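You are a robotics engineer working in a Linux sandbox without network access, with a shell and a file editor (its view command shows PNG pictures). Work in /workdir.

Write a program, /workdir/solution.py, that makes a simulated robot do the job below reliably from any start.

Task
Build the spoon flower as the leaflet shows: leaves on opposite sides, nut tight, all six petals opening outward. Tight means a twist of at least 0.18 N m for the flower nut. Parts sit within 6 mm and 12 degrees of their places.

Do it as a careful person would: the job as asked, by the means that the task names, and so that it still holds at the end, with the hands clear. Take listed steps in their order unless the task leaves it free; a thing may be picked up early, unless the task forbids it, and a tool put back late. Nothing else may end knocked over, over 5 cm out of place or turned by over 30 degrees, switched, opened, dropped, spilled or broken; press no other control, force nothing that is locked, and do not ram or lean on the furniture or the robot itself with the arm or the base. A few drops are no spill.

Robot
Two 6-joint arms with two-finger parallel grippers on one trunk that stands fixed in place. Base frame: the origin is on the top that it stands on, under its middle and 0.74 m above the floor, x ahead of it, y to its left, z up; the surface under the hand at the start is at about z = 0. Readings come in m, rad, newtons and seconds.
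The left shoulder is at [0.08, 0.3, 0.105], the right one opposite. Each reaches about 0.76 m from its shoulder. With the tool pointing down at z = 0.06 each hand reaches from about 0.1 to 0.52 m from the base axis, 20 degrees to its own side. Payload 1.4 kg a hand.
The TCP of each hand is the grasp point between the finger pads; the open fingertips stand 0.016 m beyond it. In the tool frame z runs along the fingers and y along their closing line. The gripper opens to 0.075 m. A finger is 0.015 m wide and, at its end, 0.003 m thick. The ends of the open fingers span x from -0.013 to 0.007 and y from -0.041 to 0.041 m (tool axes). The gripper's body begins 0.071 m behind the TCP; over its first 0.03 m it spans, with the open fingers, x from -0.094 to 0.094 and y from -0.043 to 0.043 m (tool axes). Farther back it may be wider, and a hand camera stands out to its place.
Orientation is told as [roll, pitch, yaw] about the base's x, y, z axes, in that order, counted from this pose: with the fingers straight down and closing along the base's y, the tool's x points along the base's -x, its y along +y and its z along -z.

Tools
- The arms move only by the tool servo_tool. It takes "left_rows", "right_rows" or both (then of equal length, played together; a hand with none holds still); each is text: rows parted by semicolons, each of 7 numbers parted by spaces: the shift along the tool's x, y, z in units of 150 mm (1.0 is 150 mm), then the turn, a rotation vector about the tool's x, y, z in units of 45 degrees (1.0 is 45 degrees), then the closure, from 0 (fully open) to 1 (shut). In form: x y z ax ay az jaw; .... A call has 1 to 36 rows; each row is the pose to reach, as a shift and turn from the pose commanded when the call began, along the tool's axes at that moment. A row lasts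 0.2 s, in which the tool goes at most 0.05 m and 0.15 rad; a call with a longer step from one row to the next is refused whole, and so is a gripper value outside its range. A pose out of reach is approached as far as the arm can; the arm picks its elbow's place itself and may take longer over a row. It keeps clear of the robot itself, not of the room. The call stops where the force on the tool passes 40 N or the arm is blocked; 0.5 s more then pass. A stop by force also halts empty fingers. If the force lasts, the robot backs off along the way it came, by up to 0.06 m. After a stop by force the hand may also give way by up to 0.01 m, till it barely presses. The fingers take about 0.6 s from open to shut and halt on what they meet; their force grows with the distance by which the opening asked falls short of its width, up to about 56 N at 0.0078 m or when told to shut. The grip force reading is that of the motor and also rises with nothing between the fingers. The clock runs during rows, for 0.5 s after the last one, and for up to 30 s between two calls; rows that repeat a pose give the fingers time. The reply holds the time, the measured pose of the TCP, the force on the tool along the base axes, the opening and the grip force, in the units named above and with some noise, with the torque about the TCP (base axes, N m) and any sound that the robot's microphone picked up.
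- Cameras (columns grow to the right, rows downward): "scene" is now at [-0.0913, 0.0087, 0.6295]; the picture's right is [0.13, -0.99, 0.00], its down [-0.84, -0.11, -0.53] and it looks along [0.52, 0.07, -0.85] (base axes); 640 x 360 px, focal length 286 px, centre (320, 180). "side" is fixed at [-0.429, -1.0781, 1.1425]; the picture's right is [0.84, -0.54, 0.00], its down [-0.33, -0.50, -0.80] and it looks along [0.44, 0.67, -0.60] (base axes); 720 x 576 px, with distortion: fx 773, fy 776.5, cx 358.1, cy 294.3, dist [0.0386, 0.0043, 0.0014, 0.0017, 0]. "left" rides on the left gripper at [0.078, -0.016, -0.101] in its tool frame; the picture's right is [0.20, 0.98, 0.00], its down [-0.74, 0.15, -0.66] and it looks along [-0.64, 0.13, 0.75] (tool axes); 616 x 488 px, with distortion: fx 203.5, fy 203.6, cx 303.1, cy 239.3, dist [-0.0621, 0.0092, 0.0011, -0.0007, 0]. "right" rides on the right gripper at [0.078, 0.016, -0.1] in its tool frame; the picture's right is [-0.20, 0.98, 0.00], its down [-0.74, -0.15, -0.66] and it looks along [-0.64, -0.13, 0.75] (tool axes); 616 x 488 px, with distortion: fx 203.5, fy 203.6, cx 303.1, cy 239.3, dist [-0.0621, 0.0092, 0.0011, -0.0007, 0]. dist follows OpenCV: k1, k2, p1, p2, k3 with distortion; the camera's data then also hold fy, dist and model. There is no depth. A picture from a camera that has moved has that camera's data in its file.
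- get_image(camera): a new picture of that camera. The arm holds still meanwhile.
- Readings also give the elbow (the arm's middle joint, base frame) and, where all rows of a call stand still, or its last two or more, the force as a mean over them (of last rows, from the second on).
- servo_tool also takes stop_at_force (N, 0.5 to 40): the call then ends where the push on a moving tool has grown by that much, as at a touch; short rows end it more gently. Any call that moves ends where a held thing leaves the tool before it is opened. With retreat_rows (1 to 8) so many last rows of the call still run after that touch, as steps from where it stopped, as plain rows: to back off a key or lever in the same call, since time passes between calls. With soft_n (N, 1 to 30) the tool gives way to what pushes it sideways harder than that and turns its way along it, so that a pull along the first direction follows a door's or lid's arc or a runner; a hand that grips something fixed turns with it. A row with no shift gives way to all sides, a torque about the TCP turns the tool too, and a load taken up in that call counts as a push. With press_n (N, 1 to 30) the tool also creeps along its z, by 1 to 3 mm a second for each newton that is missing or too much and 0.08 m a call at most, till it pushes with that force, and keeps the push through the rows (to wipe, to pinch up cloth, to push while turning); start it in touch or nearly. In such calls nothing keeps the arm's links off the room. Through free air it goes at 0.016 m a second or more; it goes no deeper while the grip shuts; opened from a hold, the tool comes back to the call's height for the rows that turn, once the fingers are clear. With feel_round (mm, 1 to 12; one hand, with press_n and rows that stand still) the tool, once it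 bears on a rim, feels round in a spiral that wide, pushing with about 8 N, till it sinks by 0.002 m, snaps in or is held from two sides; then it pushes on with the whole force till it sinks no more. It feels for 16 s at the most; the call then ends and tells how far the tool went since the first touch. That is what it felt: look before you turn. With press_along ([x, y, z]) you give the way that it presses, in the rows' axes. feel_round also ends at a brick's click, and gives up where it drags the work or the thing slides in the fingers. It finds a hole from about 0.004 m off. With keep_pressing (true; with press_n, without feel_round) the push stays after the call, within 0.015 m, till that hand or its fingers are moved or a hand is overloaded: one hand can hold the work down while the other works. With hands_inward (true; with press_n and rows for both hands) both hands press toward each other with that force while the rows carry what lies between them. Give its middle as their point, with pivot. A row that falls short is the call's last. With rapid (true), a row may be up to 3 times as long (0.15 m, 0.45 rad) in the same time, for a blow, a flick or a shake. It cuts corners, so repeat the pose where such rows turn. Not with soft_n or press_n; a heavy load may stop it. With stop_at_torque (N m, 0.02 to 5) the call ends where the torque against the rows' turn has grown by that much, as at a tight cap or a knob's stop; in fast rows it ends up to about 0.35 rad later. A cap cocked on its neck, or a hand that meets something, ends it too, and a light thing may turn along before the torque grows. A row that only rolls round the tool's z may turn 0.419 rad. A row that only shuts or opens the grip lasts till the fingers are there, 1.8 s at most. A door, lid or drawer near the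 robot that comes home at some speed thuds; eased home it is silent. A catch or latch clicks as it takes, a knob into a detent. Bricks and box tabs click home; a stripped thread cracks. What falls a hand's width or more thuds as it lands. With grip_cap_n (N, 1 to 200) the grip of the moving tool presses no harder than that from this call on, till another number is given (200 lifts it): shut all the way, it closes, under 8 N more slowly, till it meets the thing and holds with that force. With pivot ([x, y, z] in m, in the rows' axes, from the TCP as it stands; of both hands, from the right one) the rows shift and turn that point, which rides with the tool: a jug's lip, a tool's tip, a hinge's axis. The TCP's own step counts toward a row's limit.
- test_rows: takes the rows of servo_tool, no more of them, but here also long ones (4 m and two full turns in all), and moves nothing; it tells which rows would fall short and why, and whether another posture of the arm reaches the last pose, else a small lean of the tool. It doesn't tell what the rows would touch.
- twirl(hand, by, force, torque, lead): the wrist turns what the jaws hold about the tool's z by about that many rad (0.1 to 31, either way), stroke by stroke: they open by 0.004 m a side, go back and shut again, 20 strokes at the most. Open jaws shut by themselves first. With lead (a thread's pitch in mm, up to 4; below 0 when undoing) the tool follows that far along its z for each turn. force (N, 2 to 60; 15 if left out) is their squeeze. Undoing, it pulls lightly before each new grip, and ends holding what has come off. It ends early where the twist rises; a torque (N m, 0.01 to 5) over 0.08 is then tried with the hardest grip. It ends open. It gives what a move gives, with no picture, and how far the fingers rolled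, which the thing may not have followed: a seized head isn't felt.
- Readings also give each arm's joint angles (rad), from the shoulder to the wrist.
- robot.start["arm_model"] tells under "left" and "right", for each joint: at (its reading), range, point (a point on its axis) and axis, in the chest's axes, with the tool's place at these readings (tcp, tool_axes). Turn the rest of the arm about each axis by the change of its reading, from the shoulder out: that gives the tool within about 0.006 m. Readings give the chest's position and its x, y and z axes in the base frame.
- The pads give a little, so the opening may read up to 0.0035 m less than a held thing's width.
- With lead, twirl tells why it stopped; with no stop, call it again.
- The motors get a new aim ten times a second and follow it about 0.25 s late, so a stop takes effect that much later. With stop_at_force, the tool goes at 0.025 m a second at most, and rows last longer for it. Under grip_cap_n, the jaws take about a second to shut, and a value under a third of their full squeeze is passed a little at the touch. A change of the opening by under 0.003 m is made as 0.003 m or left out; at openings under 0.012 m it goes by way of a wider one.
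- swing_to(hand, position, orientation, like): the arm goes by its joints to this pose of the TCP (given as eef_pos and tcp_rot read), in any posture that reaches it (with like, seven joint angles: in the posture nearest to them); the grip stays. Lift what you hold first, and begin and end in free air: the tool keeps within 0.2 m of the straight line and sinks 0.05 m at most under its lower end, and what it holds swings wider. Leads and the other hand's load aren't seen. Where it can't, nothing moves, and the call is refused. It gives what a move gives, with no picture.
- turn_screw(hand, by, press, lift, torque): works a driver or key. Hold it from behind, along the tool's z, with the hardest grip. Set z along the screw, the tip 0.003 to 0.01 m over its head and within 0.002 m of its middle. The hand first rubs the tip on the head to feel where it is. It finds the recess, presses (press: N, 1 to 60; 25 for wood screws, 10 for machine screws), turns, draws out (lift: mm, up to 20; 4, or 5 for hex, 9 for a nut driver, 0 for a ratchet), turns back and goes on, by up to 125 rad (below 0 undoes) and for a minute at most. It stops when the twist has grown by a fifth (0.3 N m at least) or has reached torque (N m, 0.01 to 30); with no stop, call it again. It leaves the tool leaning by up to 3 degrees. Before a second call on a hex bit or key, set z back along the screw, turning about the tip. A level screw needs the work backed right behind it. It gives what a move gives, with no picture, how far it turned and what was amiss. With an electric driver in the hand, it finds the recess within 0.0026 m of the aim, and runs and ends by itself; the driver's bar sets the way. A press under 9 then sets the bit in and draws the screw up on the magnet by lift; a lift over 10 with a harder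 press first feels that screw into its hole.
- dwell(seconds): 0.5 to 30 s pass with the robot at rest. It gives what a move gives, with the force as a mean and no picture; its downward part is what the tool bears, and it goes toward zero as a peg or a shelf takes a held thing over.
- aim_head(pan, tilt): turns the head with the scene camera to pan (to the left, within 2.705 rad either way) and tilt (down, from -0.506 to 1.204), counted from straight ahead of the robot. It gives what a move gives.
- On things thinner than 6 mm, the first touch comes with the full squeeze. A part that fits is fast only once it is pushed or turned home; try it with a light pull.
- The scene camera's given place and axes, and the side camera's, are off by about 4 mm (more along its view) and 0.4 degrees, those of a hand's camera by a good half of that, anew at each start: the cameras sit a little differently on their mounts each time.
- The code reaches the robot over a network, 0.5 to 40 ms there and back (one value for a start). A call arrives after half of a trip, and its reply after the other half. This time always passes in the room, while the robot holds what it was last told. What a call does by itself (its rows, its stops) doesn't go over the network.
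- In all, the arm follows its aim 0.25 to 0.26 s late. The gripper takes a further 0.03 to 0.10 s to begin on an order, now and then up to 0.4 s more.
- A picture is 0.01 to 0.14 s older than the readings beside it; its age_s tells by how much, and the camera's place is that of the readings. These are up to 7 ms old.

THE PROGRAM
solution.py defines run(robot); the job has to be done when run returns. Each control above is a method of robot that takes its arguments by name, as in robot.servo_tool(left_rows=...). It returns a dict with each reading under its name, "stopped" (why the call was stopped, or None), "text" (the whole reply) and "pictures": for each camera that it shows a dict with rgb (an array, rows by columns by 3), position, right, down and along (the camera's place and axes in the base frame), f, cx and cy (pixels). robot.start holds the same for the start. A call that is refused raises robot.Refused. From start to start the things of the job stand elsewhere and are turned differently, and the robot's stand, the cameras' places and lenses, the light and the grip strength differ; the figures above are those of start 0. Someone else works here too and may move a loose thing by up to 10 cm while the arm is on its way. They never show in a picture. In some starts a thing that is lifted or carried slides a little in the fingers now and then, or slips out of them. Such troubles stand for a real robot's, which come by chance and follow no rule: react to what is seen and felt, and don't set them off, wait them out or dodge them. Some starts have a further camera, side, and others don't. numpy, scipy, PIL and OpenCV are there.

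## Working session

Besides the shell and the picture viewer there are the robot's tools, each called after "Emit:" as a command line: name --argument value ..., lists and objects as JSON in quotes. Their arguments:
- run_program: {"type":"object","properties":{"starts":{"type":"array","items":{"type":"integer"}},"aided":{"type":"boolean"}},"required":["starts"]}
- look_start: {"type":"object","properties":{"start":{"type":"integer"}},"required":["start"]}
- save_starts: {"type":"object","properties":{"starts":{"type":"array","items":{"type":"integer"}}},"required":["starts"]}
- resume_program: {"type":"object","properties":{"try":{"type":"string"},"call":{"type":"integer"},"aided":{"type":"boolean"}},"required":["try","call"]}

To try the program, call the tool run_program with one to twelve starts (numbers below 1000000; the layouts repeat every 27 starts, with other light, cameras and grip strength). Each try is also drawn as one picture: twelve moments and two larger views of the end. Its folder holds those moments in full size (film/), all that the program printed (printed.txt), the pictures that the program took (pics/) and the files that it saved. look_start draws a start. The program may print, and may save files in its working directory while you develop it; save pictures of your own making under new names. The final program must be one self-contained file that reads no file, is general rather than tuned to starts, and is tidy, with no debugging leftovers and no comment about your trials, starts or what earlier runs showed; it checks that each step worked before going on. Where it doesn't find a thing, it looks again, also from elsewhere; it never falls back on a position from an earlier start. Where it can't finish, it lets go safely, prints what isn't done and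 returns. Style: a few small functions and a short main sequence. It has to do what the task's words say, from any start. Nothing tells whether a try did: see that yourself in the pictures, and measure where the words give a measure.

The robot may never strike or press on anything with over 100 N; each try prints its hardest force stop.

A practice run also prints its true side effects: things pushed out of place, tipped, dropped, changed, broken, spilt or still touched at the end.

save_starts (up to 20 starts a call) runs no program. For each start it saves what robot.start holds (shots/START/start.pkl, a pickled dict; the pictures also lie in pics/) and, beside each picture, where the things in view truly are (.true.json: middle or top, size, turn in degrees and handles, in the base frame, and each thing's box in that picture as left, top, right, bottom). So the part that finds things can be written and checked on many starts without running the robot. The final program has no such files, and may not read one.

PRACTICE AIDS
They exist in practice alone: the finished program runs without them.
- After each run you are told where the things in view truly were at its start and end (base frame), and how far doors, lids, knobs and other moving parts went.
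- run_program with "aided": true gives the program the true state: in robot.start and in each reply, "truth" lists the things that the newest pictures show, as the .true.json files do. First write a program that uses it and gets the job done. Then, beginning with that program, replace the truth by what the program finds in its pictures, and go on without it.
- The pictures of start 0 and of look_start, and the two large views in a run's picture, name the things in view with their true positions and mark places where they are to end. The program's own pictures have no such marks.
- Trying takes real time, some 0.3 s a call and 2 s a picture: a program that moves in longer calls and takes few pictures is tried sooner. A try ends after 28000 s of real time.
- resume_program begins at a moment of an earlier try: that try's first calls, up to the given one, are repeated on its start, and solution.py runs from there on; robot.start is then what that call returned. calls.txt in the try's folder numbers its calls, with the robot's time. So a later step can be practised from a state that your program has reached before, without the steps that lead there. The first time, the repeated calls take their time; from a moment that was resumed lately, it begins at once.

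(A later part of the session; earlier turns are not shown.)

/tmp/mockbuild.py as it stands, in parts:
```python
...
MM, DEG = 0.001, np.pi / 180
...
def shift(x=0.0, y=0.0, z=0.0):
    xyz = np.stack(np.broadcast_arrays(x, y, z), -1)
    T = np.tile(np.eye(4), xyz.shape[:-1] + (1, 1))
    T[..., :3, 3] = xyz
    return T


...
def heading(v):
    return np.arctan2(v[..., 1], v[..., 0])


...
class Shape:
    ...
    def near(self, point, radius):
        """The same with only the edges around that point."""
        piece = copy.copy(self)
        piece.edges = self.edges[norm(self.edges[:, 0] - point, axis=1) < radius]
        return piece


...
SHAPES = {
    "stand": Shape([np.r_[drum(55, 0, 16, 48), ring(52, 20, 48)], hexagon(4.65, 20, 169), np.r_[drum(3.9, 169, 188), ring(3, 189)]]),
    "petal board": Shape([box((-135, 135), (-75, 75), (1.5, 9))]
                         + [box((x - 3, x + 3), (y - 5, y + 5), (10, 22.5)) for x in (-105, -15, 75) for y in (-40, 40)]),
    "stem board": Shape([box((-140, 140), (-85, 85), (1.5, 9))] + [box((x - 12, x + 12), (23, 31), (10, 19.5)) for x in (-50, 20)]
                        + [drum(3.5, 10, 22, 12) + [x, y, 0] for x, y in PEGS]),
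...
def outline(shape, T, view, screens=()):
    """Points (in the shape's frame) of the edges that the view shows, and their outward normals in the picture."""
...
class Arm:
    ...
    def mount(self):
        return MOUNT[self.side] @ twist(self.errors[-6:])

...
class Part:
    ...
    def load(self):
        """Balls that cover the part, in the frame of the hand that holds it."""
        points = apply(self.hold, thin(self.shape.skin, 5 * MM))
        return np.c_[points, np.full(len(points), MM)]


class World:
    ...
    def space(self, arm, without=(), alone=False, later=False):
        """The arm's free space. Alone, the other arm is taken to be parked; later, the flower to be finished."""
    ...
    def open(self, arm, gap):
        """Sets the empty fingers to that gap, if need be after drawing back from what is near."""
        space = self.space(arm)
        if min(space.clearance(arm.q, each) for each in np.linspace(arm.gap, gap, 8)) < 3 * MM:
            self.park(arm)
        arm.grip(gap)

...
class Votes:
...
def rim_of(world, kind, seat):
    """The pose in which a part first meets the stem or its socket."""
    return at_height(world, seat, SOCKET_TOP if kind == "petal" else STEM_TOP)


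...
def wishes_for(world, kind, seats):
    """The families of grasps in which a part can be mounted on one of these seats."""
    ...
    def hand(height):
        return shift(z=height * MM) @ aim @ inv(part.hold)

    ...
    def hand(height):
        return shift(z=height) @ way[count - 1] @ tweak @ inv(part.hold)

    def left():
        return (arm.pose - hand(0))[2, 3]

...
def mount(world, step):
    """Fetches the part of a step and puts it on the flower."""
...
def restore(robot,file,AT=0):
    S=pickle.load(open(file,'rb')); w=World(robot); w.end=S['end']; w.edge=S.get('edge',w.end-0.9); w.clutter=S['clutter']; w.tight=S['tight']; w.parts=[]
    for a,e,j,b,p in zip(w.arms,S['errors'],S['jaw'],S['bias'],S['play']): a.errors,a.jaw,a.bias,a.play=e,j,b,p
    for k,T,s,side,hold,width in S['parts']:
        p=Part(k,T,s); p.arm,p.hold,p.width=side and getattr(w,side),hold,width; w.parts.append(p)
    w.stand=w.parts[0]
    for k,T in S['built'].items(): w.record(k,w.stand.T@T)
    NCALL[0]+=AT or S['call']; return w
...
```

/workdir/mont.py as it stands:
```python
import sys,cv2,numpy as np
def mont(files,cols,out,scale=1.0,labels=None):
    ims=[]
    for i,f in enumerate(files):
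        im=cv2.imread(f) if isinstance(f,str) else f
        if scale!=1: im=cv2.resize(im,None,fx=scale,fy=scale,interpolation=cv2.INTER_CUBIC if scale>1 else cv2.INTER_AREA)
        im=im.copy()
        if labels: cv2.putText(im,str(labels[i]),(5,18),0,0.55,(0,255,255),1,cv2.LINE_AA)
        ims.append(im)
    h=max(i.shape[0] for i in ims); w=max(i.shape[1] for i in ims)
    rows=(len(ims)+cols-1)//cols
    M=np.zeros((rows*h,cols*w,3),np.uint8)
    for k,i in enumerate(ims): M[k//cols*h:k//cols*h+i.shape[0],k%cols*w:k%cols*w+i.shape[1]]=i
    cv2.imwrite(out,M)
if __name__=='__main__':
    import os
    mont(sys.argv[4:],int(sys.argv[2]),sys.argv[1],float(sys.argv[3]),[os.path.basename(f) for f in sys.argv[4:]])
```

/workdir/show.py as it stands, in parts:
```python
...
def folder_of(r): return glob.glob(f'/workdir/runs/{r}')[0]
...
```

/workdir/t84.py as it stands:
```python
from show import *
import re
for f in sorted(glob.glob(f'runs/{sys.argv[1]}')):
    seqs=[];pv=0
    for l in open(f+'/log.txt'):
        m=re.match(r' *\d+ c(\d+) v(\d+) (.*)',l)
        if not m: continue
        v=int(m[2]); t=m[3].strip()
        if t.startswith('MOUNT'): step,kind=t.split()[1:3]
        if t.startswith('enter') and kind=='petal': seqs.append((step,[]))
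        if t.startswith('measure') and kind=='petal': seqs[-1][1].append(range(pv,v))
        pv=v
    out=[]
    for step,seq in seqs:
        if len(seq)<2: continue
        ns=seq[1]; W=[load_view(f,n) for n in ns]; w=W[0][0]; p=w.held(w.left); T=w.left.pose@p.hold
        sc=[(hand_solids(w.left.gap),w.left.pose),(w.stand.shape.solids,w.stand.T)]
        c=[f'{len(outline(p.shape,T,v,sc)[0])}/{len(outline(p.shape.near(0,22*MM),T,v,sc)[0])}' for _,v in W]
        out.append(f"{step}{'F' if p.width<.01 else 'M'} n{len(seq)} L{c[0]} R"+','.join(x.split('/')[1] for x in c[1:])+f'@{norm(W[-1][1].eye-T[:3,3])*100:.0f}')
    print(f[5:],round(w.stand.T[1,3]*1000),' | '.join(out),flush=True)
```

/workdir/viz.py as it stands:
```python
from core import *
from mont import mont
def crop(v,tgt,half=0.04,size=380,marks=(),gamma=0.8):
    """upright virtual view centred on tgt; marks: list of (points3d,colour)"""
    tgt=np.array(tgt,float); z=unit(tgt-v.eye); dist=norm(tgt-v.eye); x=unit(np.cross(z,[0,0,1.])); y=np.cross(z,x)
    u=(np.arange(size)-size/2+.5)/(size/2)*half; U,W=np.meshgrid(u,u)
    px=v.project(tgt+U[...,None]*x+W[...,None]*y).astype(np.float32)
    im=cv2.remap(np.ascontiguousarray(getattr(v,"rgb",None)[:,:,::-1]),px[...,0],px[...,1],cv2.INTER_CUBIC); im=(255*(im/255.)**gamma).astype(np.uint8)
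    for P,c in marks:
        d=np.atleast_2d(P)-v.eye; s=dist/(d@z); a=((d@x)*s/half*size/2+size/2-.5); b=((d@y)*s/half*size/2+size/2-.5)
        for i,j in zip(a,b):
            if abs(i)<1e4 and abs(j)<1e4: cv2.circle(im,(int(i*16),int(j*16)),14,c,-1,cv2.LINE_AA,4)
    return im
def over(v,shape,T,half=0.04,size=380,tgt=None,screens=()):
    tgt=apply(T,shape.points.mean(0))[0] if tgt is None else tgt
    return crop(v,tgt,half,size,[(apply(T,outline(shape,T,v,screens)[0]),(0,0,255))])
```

```bash
cd /workdir; export OMP_NUM_THREADS=1; cat > t93.py <<'EOF'
"""visibility of the held petal for each wish: t93.py RUN step"""
from show import *
import os
f=folder_of(sys.argv[1])
for step in map(int,sys.argv[2].split(',')):
    if not os.path.exists(f'{f}/mount{step}.pkl'): continue
    w=restore(pickle.load(open(f'{f}/mount{step}.pkl','rb')))
    seat=w.seat(step); sp=w.space(w.left,alone=True)
    print(f[14:],step,'seat heading',round(heading(seat[:3,0])/DEG))
    for wanted in wishes_for(w,'petal',seat[None]):
        T=shift(z=3*MM)@rim_of(w,'petal',seat); out=[]
        class V:
            arm=w.left; gap=wanted.width
            def inside(s,p): return np.ones(len(p),bool)
            def project(s,p): return p[:,:2]
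        for pose,m in zip(wanted.poses,wanted.merit):
            v=V(); v.hand=T@pose; v.eye=(v.hand@w.left.mount())[:3,3]; sc=[(w.stand.shape.solids,w.stand.T)]
            out.append(f"{np.arccos(-pose[2,2])/DEG:.0f}:{m/MM:.1f},{len(outline(SHAPES['petal'],T,v,sc)[0])}/{len(outline(SHAPES['petal'].near(0,22*MM),T,v,sc)[0])}")
        print('  ',round(wanted.width/MM),' '.join(out))
EOF
(for r in 063_start304 063_start319; do timeout 100 python3 t93.py $r 11,12,13; done; timeout 100 python3 t84.py '063_start3[01][489]' ) > o1.txt 2>&1 & (for r in 063_start308 063_start318 063_start300; do timeout 100 python3 t93.py $r 11,12,13; done; timeout 100 python3 t84.py '063_start[23][092][801]') > o2.txt 2>&1; wait; cat o1.txt o2.txt | cut -c1-400; free -m | head -2; for s in runs/063*; do tail -1 $s/log.txt | cut -c1-12,60-; done
```

```text
063_start304 11 seat heading 145
   7 45:11.8,128/37 43:9.5,123/36 67:3.1,65/20 72:2.9,59/21 76:2.7,42/14 81:2.5,47/24 85:2.2,37/25 90:1.3,24/24
063_start304 12 seat heading 25
   36 56:3.9,0/0 60:3.9,0/0 52:3.7,28/0 64:3.7,0/0 48:3.5,68/0 44:3.3,69/0 40:3.1,71/0 36:2.9,75/0 32:2.7,80/0 28:2.5,83/1 68:2.0,0/0 24:0.2,85/2
063_start304 13 seat heading -95
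   7 45:11.8,93/25 43:11.6,96/33 41:11.5,98/37 67:3.1,52/25 72:2.9,49/27 76:2.7,48/28 81:1.9,47/30
063_start319 11 seat heading 143
   7 45:11.8,116/24 67:3.1,41/14 72:2.9,31/17 76:2.7,23/18 81:2.5,19/19 85:1.3,19/19
063_start319 12 seat heading 23
   36 60:2.2,0/0 56:2.2,14/0 64:2.1,0/0 52:2.0,37/0 68:1.9,0/0 48:1.9,66/0 44:1.7,69/0 40:1.6,69/0 36:1.4,72/0 32:1.3,79/0 28:-0.1,82/0
063_start304 496 8M n6 L62/0 R4,15@48 | 9F n5 L81/1 R37,37@23 | 10F n23 L115/41 R37,37@36 | 11F n4 L118/31 R30,21@34 | 12M n4 L0/0 R37,35@46 | 12M n10 L0/0 R33,37@45 | 12M n4 L0/0 R12,23@32
063_start308 395 8F n12 L141/41 R24,24@24 | 9M n4 L113/37 R37,37@22 | 10M n3 L59/0 R37,41@14 | 11F n4 L127/37 R37,22@15 | 12M n16 L0/0 R13,24@22
063_start318 395 8F n3 L124/29 R23,26@20 | 9F n5 L116/33 R37,37@14 | 10M n3 L55/0 R37,37@18 | 11F n3 L128/37 R20,14@15 | 12M n8 L63/0 R22,17@22 | 13F n3 L45/26 R37,37@21
063_start319 497 8M n29 L59/0 R9,0@49 | 8M n3 L60/0 R7,15@37 | 9M n5 L116/37 R37,37@25 | 10F n9 L111/37 R37,37@33 | 11F n2 L16/12 R16,22@35 | 11F n10 L22/18 R19,37@46 | 11F n2 L16/16 R35,22@28 | 11F n10 L127/37 R20,10@30 | 11F n4 L23/23 R12,8@29 | 12M n18 L0/0 R13,11@32 | 12M n11 L0/0 R16,4@34 | 12M n15 L0/0 R15,15@32
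063_start308 11 seat heading 145
   7 45:11.8,122/30 43:11.6,126/36 67:3.1,46/12 72:2.5,33/15 85:2.2,17/17 81:2.2,19/19 76:2.1,17/10
063_start308 12 seat heading 25
   36 56:3.9,15/0 60:3.8,0/0 52:3.7,40/0 64:3.6,0/0 48:3.5,67/0 68:3.4,0/0 44:3.3,69/0 40:3.1,70/0 36:2.9,72/0 32:2.7,79/0 28:2.5,84/1
063_start308 13 seat heading -95
   7 45:11.2,105/36 67:3.1,56/22 72:2.9,53/24 76:2.7,51/25 81:1.9,49/27 85:1.1,45/29
063_start318 11 seat heading 145
   7 45:11.8,123/31 43:11.6,124/36 41:9.1,122/35 67:3.1,42/9 72:2.5,27/12 81:2.3,16/16 85:2.2,14/14 76:2.1,20/15
063_start318 12 seat heading 25
   36 56:3.9,24/0 60:3.9,0/0 52:3.7,47/0 64:3.7,0/0 48:3.5,66/0 68:3.4,0/0 44:3.3,68/0 40:3.1,68/0 36:2.9,71/0 32:2.7,78/0 28:2.5,83/1 24:-0.2,83/1
063_start318 13 seat heading -95
   7 45:11.2,104/36 67:3.1,56/24 72:2.9,52/24 76:2.7,51/26 81:2.0,48/27 85:1.2,49/33
063_start300 11 seat heading 81
   7 45:3.8,122/29 67:3.1,46/11 72:2.9,34/14 76:2.7,24/17 43:1.8,124/36
063_start300 12 seat heading -39
   36 56:3.7,22/0 60:3.6,0/0 52:3.5,46/0 64:3.4,0/0 48:3.4,67/0 44:3.2,69/0 68:3.1,0/0 40:3.1,70/0 36:2.9,72/0 32:2.7,79/0 28:1.5,84/1
063_start300 13 seat heading -159
   7 45:3.8,103/35 43:3.6,102/37 41:2.2,100/37 85:2.0,45/29
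063_start298 295 8F n4 L139/37 R37,37@16 | 9M n3 L106/37 R37,37@22 | 10M n4 L63/0 R37,37@16 | 11F n3 L122/36 R19,37@12 | 12M n4 L0/0 R27,15@23 | 13F n4 L47/24 R37,37@24
063_start300 95 8M n3 L59/0 R26,41@22 | 9F n6 L118/35 R37,37@16 | 10M n6 L53/0 R37,37@10 | 11F n3 L28/8 R29,37@19 | 12M n5 L0/0 R29,19@13 | 13F n7 L49/29 R35,37@15
063_start308 395 8F n12 L141/41 R24,24@24 | 9M n4 L113/37 R37,37@22 | 10M n3 L59/0 R37,41@14 | 11F n4 L127/37 R37,22@15 | 12M n16 L0/0 R13,24@22
063_start320 95 8M n21 L59/0 R37,37@26 | 8M n4 L59/0 R37,37@25 | 9F n3 L125/37 R37,37@18 | 10M n4 L61/0 R37,37@12 | 11F n3 L113/27 R37,37@16 | 12M n10 L1/0 R18,27@15 | 13F n3 L53/34 R35,37@11
063_start321 45 8F n3 L139/37 R37,31@13 | 9F n4 L76/32 R37,37@14 | 10M n4 L40/0 R30,37@10 | 11F n8 L124/36 R17,36@11 | 12M n4 L65/0 R36,32@11 | 13F n5 L98/35 R37,27@14
               total        used        free      shared  buff/cache   available
Mem:            3984         449        3230          13         599        3534
 3326 c2006  12, 13] True cpu 437 MB 440
 2876 c1791  12, 13] True cpu 294 MB 443
 5263 c3210  12] True cpu 873 MB 452
 5630 c2850  12] True cpu 1698 MB 562
 4347 c2279  12, 13] True cpu 1011 MB 615
 2810 c1773  12, 13] True cpu 278 MB 418
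 5617 c3328  True cpu 998 MB 506
 3564 c2122  12, 13] True cpu 500 MB 437
 2784 c1677  12, 13] True cpu 294 MB 414
```

```bash
cd /workdir; export OMP_NUM_THREADS=1; sed -n '/MOUNT 12/,/FAILED/p' runs/063_start319/log.txt | grep "measure\|press" | sed 's/true-seen.*//' | cut -c1-160 | head -34; timeout 100 python3 show.py 063_start319 621 632 0.04 4 && echo ok
```

```text
 4879 c2825 v624    measure [36 52 51 52 47 55 50 0] off [-1.18  1.28 11.97  0.02  1.49  0.23] hold [-1.4 -0.2 -0.6  0.   1.4  0. ] 
 4886 c2832 v627    measure [58 50 54 50 49 57 50 30] off [-0.79 -0.42  4.36  0.05  1.11 -0.05] hold [-0.  -0.3  0.1  0.   1.1  0. ] 
 4898 c2841 v630    measure [28 63 56 62 56 63 63 62] off [ 3.06 -1.77  3.87 -1.84 -2.63 -2.52] hold [-0.4 -0.6  0.8  2.9 -2.5 -0.7] 
 4910 c2850 v633    measure [36 62 63 63 65 67 66 3] off [-3.53  2.45  3.76 -0.09  2.55 -1.06] hold [ 0.3  2.2 -0.8  1.1  2.1  0.6] 
 4923 c2859 v636    measure [55 64 63 64 63 64 64 58] off [ 3.74 -1.53  3.28 -1.41 -2.2   0.58] hold [-0.6 -0.3  1.8  0.1 -1.9 -1.7] 
 4928 c2862 v636      press 1.5 [-0.4 -0.4  0.1]
 4936 c2867 v639    measure [54 60 61 58 54 64 58 10] off [-3.89  2.04  0.96  2.37  2.85 -0.23] hold [-0.5  0.3 -1.4 -0.9  3.   2.6] 
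 4952 c2877 v642    measure [48 61 61 62 61 62 63 57] off [ 4.58 -1.61  0.29 -0.31 -4.38  1.33] hold [ 1.  -1.1  1.4 -1.1 -4.3 -1.2] 
 4963 c2886 v645    measure [41 47 51 60 17] off [-0.99  0.62  3.38 -0.05  1.18  0.03] hold [ 0.1  0.8 -0.1  0.   0.9 -0. ] 
 4974 c2895 v648    measure [45 49 46 69 6] off [-1.41  0.12  5.84 -0.1   1.3   0.12] hold [-1.1 -0.  -0.6  0.   1.3 -0. ] 
 4985 c2904 v651    measure [43 48 46 65 42] off [-1.37 -0.01  4.18 -0.03  0.95  0.07] hold [ 0.7  0.1 -0.5  0.   1.  -0. ] 
 4991 c2907 v651      press 1.5 [-0.2  0.1  3.7]
 5001 c2912 v654    measure [51 56 56 56 54 59 56 30] off [-0.07 -0.28  3.62  0.06 -0.01  0.12] hold [-1.2 -0.4 -0.6 -0.   0.5  0. ] 
 5015 c2922 v657    measure [46 53 53 54 54 54 53 29] off [ 1.16 -0.1   2.03 -1.46 -0.26 -0.08] hold [ 1.4  1.1  0.1  0.8 -0.2 -1.3] 
 5019 c2925 v657      press 1.5 [-0.7  0.4  1.5]
 5027 c2930 v660    measure [63 59 59 60 61 60 61 57] off [ 4.85  0.17 -1.41  0.01 -3.11 -0.09] hold [-0.4 -0.6  1.3  0.  -3.1 -0. ] 
 5034 c2933 v660      press 1.5 [1.4 1.3 4.6]
 5042 c2938 v663    measure [45 51 50 60 56] off [ 4.17 -0.49  1.64  0.05 -0.78  0.19] hold [-0.8 -1.1 -0.2  0.   0.4 -0. ] 
 5055 c2948 v666    measure [40 47 47 62 17] off [-1.69  1.87  5.61  0.01  1.38  0.12] hold [-0.4  0.2 -0.7  0.   1.3 -0. ] 
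 5067 c2957 v669    measure [40 62 61 65 64 65 63 0] off [-3.93  0.4   6.24 -0.16  3.43  0.34] hold [-0.5  0.2 -1.6  0.   3.4 -0. ] 
 5081 c2966 v672    measure [40 58 59 50 48 51 60 56] off [ 4.77 -0.19  0.29 -2.65 -2.74  0.52] hold [ 1.3 -0.3  2.3  0.6 -2.5 -2.7] 
 5091 c2975 v675    measure [34 62 58 57 60 48 58 16] off [-2.45  1.72  4.21  1.71  1.69 -0.62] hold [-0.2 -0.5 -1.4 -0.2  1.4  1.9] 
 5098 c2978 v675      press 1.5 [ 0.9 -0.3  2.6]
 5108 c2983 v678 FAILED in measure the petal has swung in the grip ['measure'] [43 51 50 50 53 51 49 49] []
ok
```

View /workdir/v/a.png

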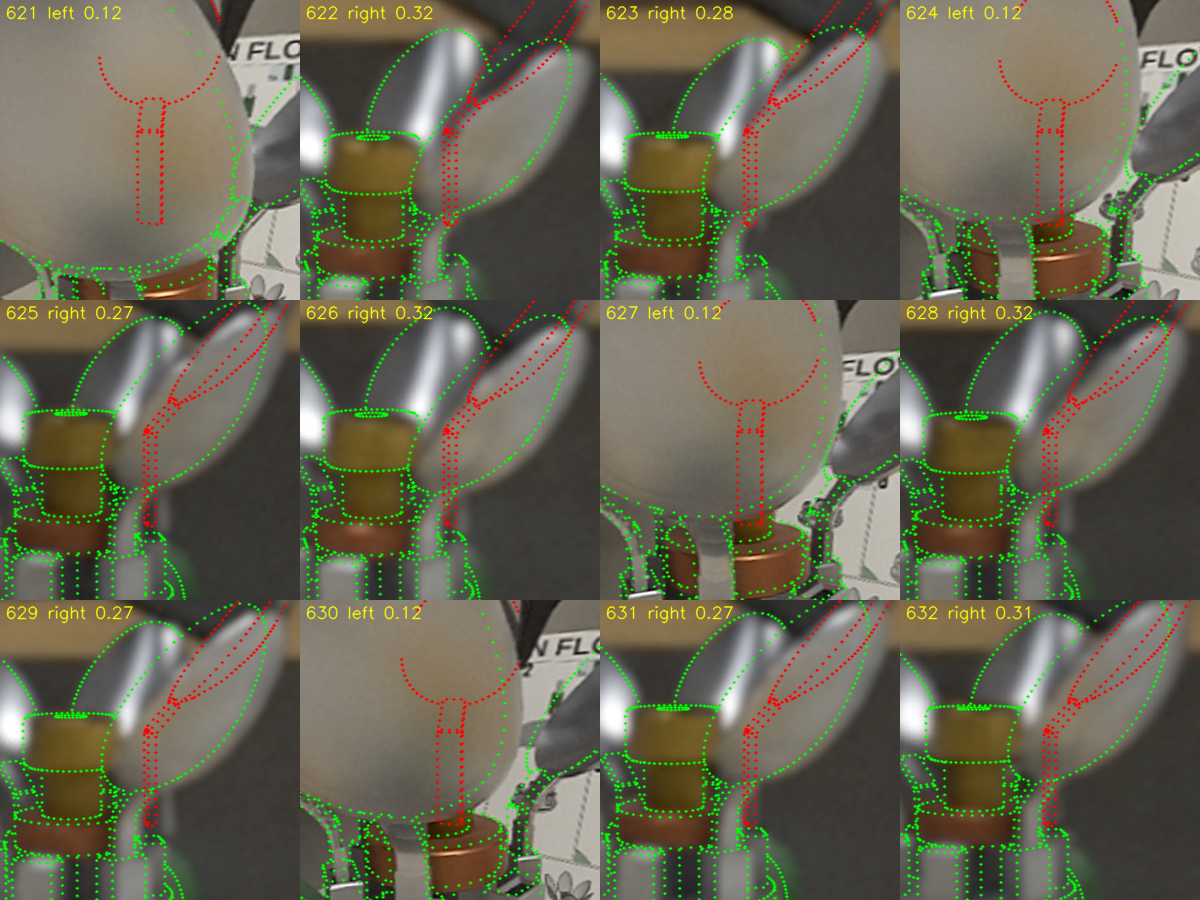

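```bash
cd /workdir; wc -l src/*.py; cat src/m_main.py; cat src/l_mount.py
```

```text
   146 src/a_base.py
    95 src/b_camera.py
   137 src/c_shapes.py
   186 src/d_fit.py
   138 src/e_arm.py
   157 src/f_room.py
   144 src/g_world.py
   150 src/h_grasp.py
   214 src/i_find.py
   276 src/j_survey.py
   212 src/k_pick.py
   341 src/l_mount.py
    54 src/m_main.py
  2250 total
# ---------------------------------------------------------------- the job

def review(world, steps):
    """Looks which of these steps are done."""
    for step in steps:
        confirm(world, step, world.stand.T @ world.built[step] if step in world.built else world.seat(step))


def free_hands(world):
    """Sets down what the hands still hold and draws them back."""
    for arm in world.arms:
        part, gripping = world.held(arm), arm.jaw == 1 and arm.gap > 1.2 * MM
        if part and not gripping:
            world.parts.remove(part)
        elif gripping and not part:
            arm.let_go(arm.gap + SPARE / 2, LIFT)
    for arm in filter(world.held, world.arms):
        put_away(world, arm)
    for arm in world.arms:
        world.park(arm)


def build(world):
    """Takes the steps that are left, in the leaflet's order."""
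    if LEAF not in world.built:
        choose_sides(world)
    review(world, [step for step in world.to_do()[:1] if missing(world, STEPS[step][0])])     # its part may be on already
    for part in world.parts[len(FIXTURES):]:
        if ease(world, part, later=True) < min(ease(world, part) - MM, -2 * MM):    # the flower would shut it off
            relocate(world, part, world.left, grasps(part.kind)[0], later=True)
    for step in range(len(STEPS)):
        if step not in world.built:
            mount(world, step)
        if step == NUT and not world.tight:
            tighten(world)
    review(world, range(NUT + 1, len(STEPS) - 1))


def run(robot):
    world, progress = World(robot), [0]
    while world.to_do() and progress.count(max(progress)) <= 6:     # it gives up after six rounds that get no further
        try:
            if world.end is None:
                wake(world)
            free_hands(world)
            survey(world)
            build(world)
        except Exception as trouble:        # whatever it was, a new look at the bench is the way on
            print(f"Trouble: {trouble}.")
        progress.append(len(world.built))
        free_hands(world)
    undone = [f"{STEPS[step][0]} (step {step + 1})" for step in world.to_do()] + ["tightening the nut"] * (not world.tight)
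    print("Not done: " + ", ".join(undone) if undone else "The flower is built.")
# ---------------------------------------------------------------- mounting parts

STEM_TOP, SOCKET_TOP = 189 * MM, 170 * MM
TURNS = {"sleeve": 18, "leaf": 1, "holder": 6, "disc": 18, "nut": 18, "petal": 1}    # in how many ways each part fits
NUT_RUN, STROKE = 7 * MM, 90 * DEG     # how far the nut runs down the thread, and how far one stroke turns it
TWEAKS = (shift(*np.r_[np.zeros((1, 3)), ring(1.2 * MM, 0, 6), ring(2 * MM, 0, 4, 0.5)].T)
          @ turn("z", np.array([0, 4, -4, 8, -8, 12, -12, 2, -2, 6, -6]) * DEG))
NUT_TILT = 30 * DEG                    # of the hand that turns it
TWIST = 0.25                           # N m; 0.18 counts as tight


def at_height(world, T, height):
    """The same poses at that height over the stand's foot."""
    return shift(z=world.stand.T[2, 3] + height - T[..., 2, 3]) @ T


def rim_of(world, kind, seat):
    """The pose in which a part first meets the stem or its socket."""
    return at_height(world, seat, SOCKET_TOP if kind == "petal" else STEM_TOP)


def release_gap(kind, width):
    return width + (SPARE / 2 if kind == "petal" else SPARE)


def room_to_mount(world, space, kind, seats, poses, width):
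    """The clearance with which the hand can bring the part to each seat in each grasp, and let go."""
    low = at_height(world, seats, np.maximum(seats[:, 2, 3] - world.stand.T[2, 3], 0.145))[:, None]
    above, gap = shift(z=12 * MM) @ rim_of(world, kind, seats)[:, None], release_gap(kind, width)
    stations = [(low @ poses, gap), (above @ poses, width)] + [(low @ poses @ shift(z=-back), gap) for back in (LIFT / 3, LIFT)]
    return room_along(space, stations)


def open_to_view(space, rim, choice):
    """The same grasps, with more merit for those in which no other petal hides the held one's neck from the hand's camera."""
    eyes = (shift(z=3 * MM) @ rim @ choice.poses @ space.arm.mount())[:, :3, 3]
    shown = np.mean([unhidden(space, point, eyes, 8 * MM) for point in apply(rim, np.outer([8, 18, 28, 38], [0, 0, MM]))], 0)
    return Grasps(choice.poses, choice.merit + 8 * MM * (shown > 0.7), choice.width)


def wishes_for(world, kind, seats):
    """The families of grasps in which a part can be mounted on one of these seats."""
    space, choices = world.space(world.left, alone=True), grasps(kind)
    if kind == "petal" and norm(seats[0, :3, 3] - SHOULDER["right"]) > 0.7:     # too far for the other camera to do it all
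        choices = [open_to_view(space, rim_of(world, kind, seats[0]), choice) for choice in choices]
    rooms = [room_to_mount(world, space, kind, seats, choice.poses, choice.width).max(0) for choice in choices]
    least = np.clip(np.concatenate(rooms).max() - 1.5 * MM, LEAST, 1.5 * MM)
    wishes = [choice.rated(room, least) for choice, room in zip(choices, rooms)]
    return [wanted for wanted in wishes if len(wanted.poses)]


def choose_sides(world):
    """Takes another pair of the stem's flats for the leaves if the arm cannot bring them to the leaflet's pair."""
    def merit(angle):
        seats = world.seat(LEAF) @ turn("z", np.array([[angle], [angle + np.pi]]))
        return min(2 * MM, *[max([from_above("leaf", 20, wanted).best for wanted in wishes_for(world, "leaf", seat)] + [-1])
                             for seat in seats])

    world.stand.T = world.stand.T @ turn("z", max([0, 60 * DEG, -60 * DEG], key=merit))


def register(world, view, spot, screens):
    """Shifts the view so that it shows the flower around that spot where it is known to be."""
    def merit(start):
        met = shifted_edges(view, view.project(apply(start, points)), normals, reach)[1]
        return met.sum() - (norm(start - stand.T) / (2 * MM)) ** 2

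    stand, ray = world.stand, spot - view.eye
    piece, reach = stand.shape.near(apply(inv(stand.T), spot)[0], 0.05), max(6, round(view.f[0] * 7 * MM / norm(ray)))
    points, normals = outline(piece, stand.T, view, screens)
    T = max(shift(*np.outer(unit(ray), np.arange(-6, 6.1, 1.5) * MM)) @ stand.T, key=merit)
    T, met = fit(piece, T, [view], [2.5 * MM] * 3 + [1e-5] * 3, (reach, 3, 2, 2, 1.5), screens, loose=0)
    view.T = stand.T @ inv(T) @ view.T
    return met.mean()


def lookout_posts(world, part, spot):
    """Poses of the right hand from which it sees, across the left camera's view, the spot where the part is to go in.
    If that is hidden from all of them, it looks at the part higher up."""
    left, right = world.arms
    camera, (count, size) = left.pose @ left.mount(), (2, 8 * MM) if part.kind == "petal" else (1, 0.03)
    plain, wary, posts = world.space(right), world.space(right), []
    hand = carry(shift(z=-5 * MM) @ left.pose, np.r_[guarded_balls("left", left.gap), part.load()[::5]] + [0, 0, 0, 8 * MM])
    wary.guarded = np.r_[wary.guarded, hand, np.c_[np.linspace(spot, camera[:3, 3], 12), np.zeros(12)]]
    hidden = count > 1 and not (unhidden(plain, spot, camera[:3, 3], size) and in_sight(left, camera[None], spot, MM))
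    eyes = [] if hidden else [camera[:3, 3]]
    for rise in np.array([0, 0, 0, 10, 20, 35, 35, 50]) * MM:
        best, risky = (viewpoint(space, spot + [0, 0, rise], eyes, (0, 0.85), size) for space in (wary, plain))
        T = (best if best[0] < 3 * risky[0] else risky)[1]
        if T is not None:
            posts.append(T)
            eyes.append((T @ right.mount())[:3, 3])
        if len(posts) == count:
            break
    return posts


def measure(world, part, posts):
    """Finds the held part's pose against the flower in the same pictures, and from it how the hand holds it."""
    left, right = world.arms
    views = [world.look(left)]
    for post in posts:
        with contextlib.suppress(Blocked):
            if norm(right.pose - post) > 0.1:
                world.follow(right, right.joints(post))
            views.append(world.look(right))
    posts.reverse()
    pad, T, hand = left.pose @ PAD, left.pose @ part.hold, (hand_solids(left.gap), left.pose)
    seen = [register(world, view, T[:3, 3], [hand, (part.shape.solids, T)]) for view in views]
    options = dict(screens=[hand, (world.stand.shape.solids, world.stand.T)], loose=0.25 * MM, frame=pad)
    fine, turns = (5, 4, 3, 2, 2, 1.5, 1.5), np.array([0.01, 2 if part.kind == "petal" else 0.01, 0.01]) * DEG
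    T, met = fit(part.shape, T, views, np.r_[[2 * MM] * 3, turns], fine, **options)
    if met.mean() < (0.6 if part.kind == "petal" else 0.57):        # it may have slid, swung or rocked between the pads
        spread = np.r_[4 * MM, 2 * MM, 4 * MM, turns + [0, 4 * DEG, 0]]
        fits = [best_fit(part.shape, swung(T, pad, (-24, -13, -6, 0, 6, 13, 24)), views, spread, (12, 7) + fine, **options)]
        if part.kind == "petal":
            spread = np.repeat([1.2 * MM, 2.5 * DEG], 3)
            starts = scour(part.shape, T, views, spread, options["screens"], pad)
            fits.append(best_fit(part.shape, starts, views, spread, fine[2:], **options))
        slid = max(fits, key=lambda each: each[1].mean())
        T, met = slid if slid[1].mean() > met.mean() + 0.035 else (T, met)
    if max(seen) < 0.3 or met.mean() < 0.3:
        raise Failed(f"the {part.kind} and the flower are not seen where they should be")
    if part.kind == "petal":    # what counts is where its tang is
        T = fit(part.shape.near(0, 22 * MM), T, views, [MM] * 3 + [1e-4] * 3, fine[-4:], options["screens"], 0.1 * MM)[0]
    change, part.hold = untwist(inv(T) @ left.pose @ part.hold), inv(left.pose) @ T
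    if norm(change[3:]) > 9 * DEG:
        raise Failed(f"the {part.kind} has swung in the grip")
    return T


def enter(world, part, seat):
    """Lines the held part up over the stem or its socket, by sight, and starts it in."""
    def hand(height):
        return shift(z=height * MM) @ aim @ inv(part.hold)

    arm = world.left
    aim = rim = rim_of(world, part.kind, seat)
    arm.settle(hand(10))
    posts = lookout_posts(world, part, rim[:3, 3] + [0, 0, 5 * MM])
    measure(world, part, posts)
    for offset in np.r_[np.zeros((2, 3)), ring(1.3 * MM, 0, 4), ring(2 * MM, 0, 4, np.pi / 4)]:
        aim = rim @ shift(*offset)
        for _ in range(4):
            arm.settle(hand(4), 0.4 * MM, 4)
            if norm((measure(world, part, posts) - aim)[:2, 3]) < 0.8 * MM:
                break
        for start, depth in (4, -1.5), (-1.5, -3.5):
            arm.glide(hand(start), hand(depth), 1.1 * MM)
            arm.press(hand(depth), aim[:3, 3], 1.5)
            x, y, z = (measure(world, part, posts) - rim)[:3, 3]
            if z < -2.3 * MM and np.hypot(x, y) < 3.2 * MM:
                return
            if z > -0.6 * MM:
                break
        arm.glide(arm.pose, shift(z=6 * MM - z) @ arm.pose, 3 * MM)
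    raise Failed(f"the {part.kind} does not go in")


def lower(world, part, seat):
    """Takes the started part down as far as the hand has room. Where it catches, it is pressed, then shifted and twisted."""
    def hand(height):
        return shift(z=height) @ way[count - 1] @ tweak @ inv(part.hold)

    def left():
        return (arm.pose - hand(0))[2, 3]

    arm, gap = world.left, release_gap(part.kind, part.width)
    way = shift(z=np.arange((arm.pose @ part.hold - seat)[2, 3].clip(0), -1.5 * MM, -0.5 * MM)) @ seat
    poses = way @ inv(part.hold)
    room = room_along(world.space(arm, alone=True), [(poses, gap), (poses @ BACK, gap)])
    count = max(1, np.logical_and.accumulate((room > 2 * MM) | (way[:, 2, 3] > 0.145)).sum())
    world.make_room(arm, np.r_[poses[:count], poses[:count] @ BACK])
    for number, tweak in enumerate(TWEAKS):
        if number:
            arm.glide(arm.pose, hand(left() + 3 * MM), 2 * MM)
        before = np.inf
        while 2.5 * MM < left() < before - 1.5 * MM:
            before = left()
            arm.glide(hand(before), hand(max(before - 7 * MM, 0)), 1.5 * MM)
            if left() > max(before - 3 * MM, 2.5 * MM):
                arm.press(hand(left() - MM), (arm.pose @ part.hold)[:3, 3], 2)
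        if left() < 4.5 * MM:
            return
    raise Failed(f"the {part.kind} sticks")


def hanging(world, seat, views):
    """The petal that the views show caught on the flower near that seat, or None."""
    shape, stand, spread = SHAPES["petal"], world.stand, np.repeat([3 * MM, 7 * DEG], 3)
    screens, flower, found = [(stand.shape.solids, stand.T)], cKDTree(apply(stand.T, stand.shape.skin)), []
    for aside, lean in itertools.product((-8, 0, 8), (0, 20, 45)):
        T = seat @ shift(0, aside * MM, 0) @ turn("y", lean * DEG)
        T, met = best_fit(shape, scour(shape, T, views, spread, screens, T @ shift(*shape.middle)), views, spread, screens=screens)
        if (flower.query(apply(T, shape.skin))[0] < 3 * MM).mean() < 0.4:
            found.append(Part("petal", T, met.mean()))
    return max((part for part in found if part.score > 0.47), key=lambda part: part.score, default=None)


def unhook(world, step, part):
    """Draws a petal that has caught beside its socket out along its tang, and lays it on the bench."""
    world.parts.append(part)
    world.unsure = None
    try:
        arm, choice = max(ways_to_move(world, part), key=lambda way: way[1].best)
        if len(choice.poses):
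            take(world, arm, part, choice, part.T[:3, 2])
            put_away(world, arm)
    finally:
        world.unsure = step


def confirm(world, step, seat):
    """Looks whether the part of a step sits at that seat, if in doubt again from elsewhere, and notes what is seen.
    A petal that only hangs there is taken off."""
    kind, stand, views = STEPS[step][0], world.stand, []
    shape, middle = SHAPES[kind], apply(seat, SHAPES[kind].middle)[0]
    for _ in range(2):
        world.record(step, seat)
        fresh = look_closer(world, middle, 2, (0.15, 0.75), 0.035, views)
        world.record(step, None)
        for view in fresh:
            register(world, view, middle, [(shape.solids, seat)])
        views += fresh
        T, met = search(shape, seat, views, [0.5 * MM, 0.5 * MM, MM, 2 * DEG, 2 * DEG, 5 * DEG], (5, 5, 4, 3, 2, 2, 1.5),
                        [(stand.shape.solids, stand.T)])
        if met.mean() > 0.4 and norm((T - seat)[:3, 3]) < 3.5 * MM:
            world.record(step, T if kind in BOWLS else seat @ turn("z", heading((inv(seat) @ T)[:3, 0])))
            return True
    if kind == "petal" and (part := hanging(world, seat, views)):
        unhook(world, step, part)
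    return False


def bring(world, part, seats):
    """Takes the held part, from above and from outside, over the seat that suits the hand best, and returns that seat."""
    arm, kind, grasp = world.left, part.kind, inv(part.hold)
    space = world.space(arm, alone=True)
    room = room_to_mount(world, space, kind, seats, grasp, part.width)[:, 0]
    if room.max() < LEAST:
        raise Failed(f"the {kind} cannot be mounted as the hand holds it")
    seat = seats[(np.minimum(room, 5 * MM) - abs(arm.joints(seats @ grasp)[:, 4:]).sum(1) * MM).argmax()]
    way = rim_of(world, kind, seat) @ shift(*np.linspace([0, 0, 12], [18 * (kind == "petal"), 0, 36], 7).T * MM) @ grasp
    way = way[:max(1, np.logical_and.accumulate(room_along(space, [(way, part.width)]) > 1.5 * MM).sum())]
    world.make_room(arm, way)
    world.move(arm, way[-1])
    arm.glide(way[-1], way[0], 5 * MM)
    return seat


def mount(world, step):
    """Fetches the part of a step and puts it on the flower."""
    kind, arm = STEPS[step][0], world.left
    seats = world.seat(step) @ turn("z", np.arange(TURNS[kind]) * 2 * np.pi / TURNS[kind])
    world.unsure = None
    part = fetch(world, kind, wishes_for(world, kind, seats))
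    if world.right.gap > 0.035:         # narrow, it can look on from nearer by
        world.open(world.right, 0.02)
    for attempt in range(3):
        if attempt or kind == "petal":
            inspect(world, part)
        seat = bring(world, part, seats)
        try:
            enter(world, part, seat)
            lower(world, part, seat)
            break
        except Failed:
            rise = (rim_of(world, kind, seat) - arm.pose @ part.hold)[2, 3] + 20 * MM
            arm.glide(arm.pose, shift(z=max(rise, 10 * MM)) @ arm.pose, 3 * MM)
            check_hold(arm, part)
            if attempt == 2:
                raise
    world.parts.remove(part)
    world.unsure = step
    arm.let_go(release_gap(kind, part.width), LIFT)
    if not confirm(world, step, seat):
        raise Failed(f"the {kind} is not in its place")


def firm_stroke(arm, path, force):
    """Turns the nut in small steps, the first ones with open fingers, and returns the greatest twist that it met.
    That shows in how much more the last joint lags behind its command than in free air."""
    lags, most = [], 0
    with contextlib.suppress(Failed):
        for q in path:
            if len(lags) == 4:
                arm.grip(0, force)
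            arm.send([q] * 3)
            lags.append(abs(q[5] - arm.q[5]))
            if len(lags) > 5:
                most = max(most, (np.mean(lags[-2:]) - np.mean(lags[1:4])) * STIFFNESS[5] / np.cos(NUT_TILT))
            if most > TWIST:
                break
    return most


def tighten(world):
    """Runs the nut down with a light grip, stroke by stroke, and then twists it tight with a firmer one."""
    def hand(angle, sunk):
        return seat @ shift(z=-sunk) @ turn("z", start - angle) @ shift(z=19 * MM) @ pointing(0, NUT_TILT) @ inv(PAD)

    def swing(angle):
        reached = wrap(heading(hand(0, 0)[:3, 1]) - heading(arm.pose[:3, 1]))
        arm.wiggle(arm.joints(hand(np.linspace(reached, angle, 12), sunk)), fade=0)

    arm, seat, gap = world.left, world.seat(NUT), grasps("nut")[0].width + SPARE
    start = heading(apply(inv(seat), SHOULDER["left"])[0]) + np.pi + STROKE / 2
    world.open(arm, gap)
    world.park(world.right)
    world.move(arm, hand(STROKE / 2, 0) @ BACK)
    arm.glide(hand(STROKE / 2, 0) @ BACK, hand(STROKE / 2, 0), 4 * MM)
    snug, twist_met, force = False, 0, 30
    for stroke in range(45):
        sunk = min(stroke * 0.3 * MM, NUT_RUN - MM)
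        swing(0)
        arm.settle(hand(0, sunk), 1.2 * MM)
        angles = np.linspace(0, STROKE, 31)[1:]
        path = arm.joints(hand(angles, sunk + MM * angles / STROKE))
        if snug:
            twist_met = firm_stroke(arm, path, force)
            snug, force = twist_met > 0.1, force + 7 * (twist_met > 0.1)
        else:
            arm.grip(0, 20)
            try:
                arm.send(path[1::2], stop_at_torque=0.11)
            except Failed:
                snug = True
        arm.grip(gap)
        if twist_met > 0.9 * TWIST:
            break
    swing(STROKE / 2)
    arm.glide(hand(STROKE / 2, sunk), hand(STROKE / 2, sunk) @ BACK, 5 * MM)
    world.tight = twist_met > 0.9 * TWIST and confirm(world, NUT, shift(z=-NUT_RUN) @ seat)
    if not world.tight:
        world.record(NUT, seat)
        raise Failed("the nut has not come tight on its seat")
    holder = world.stand.T @ world.built[HOLDER]
    far = heading(-apply(inv(holder), SHOULDER["right"])[0])    # the first petal goes where others would hide it most
    holder = holder @ turn("z", far - wrap(far, np.pi / 3))
    if not confirm(world, HOLDER, holder):
        world.record(HOLDER, holder)
```

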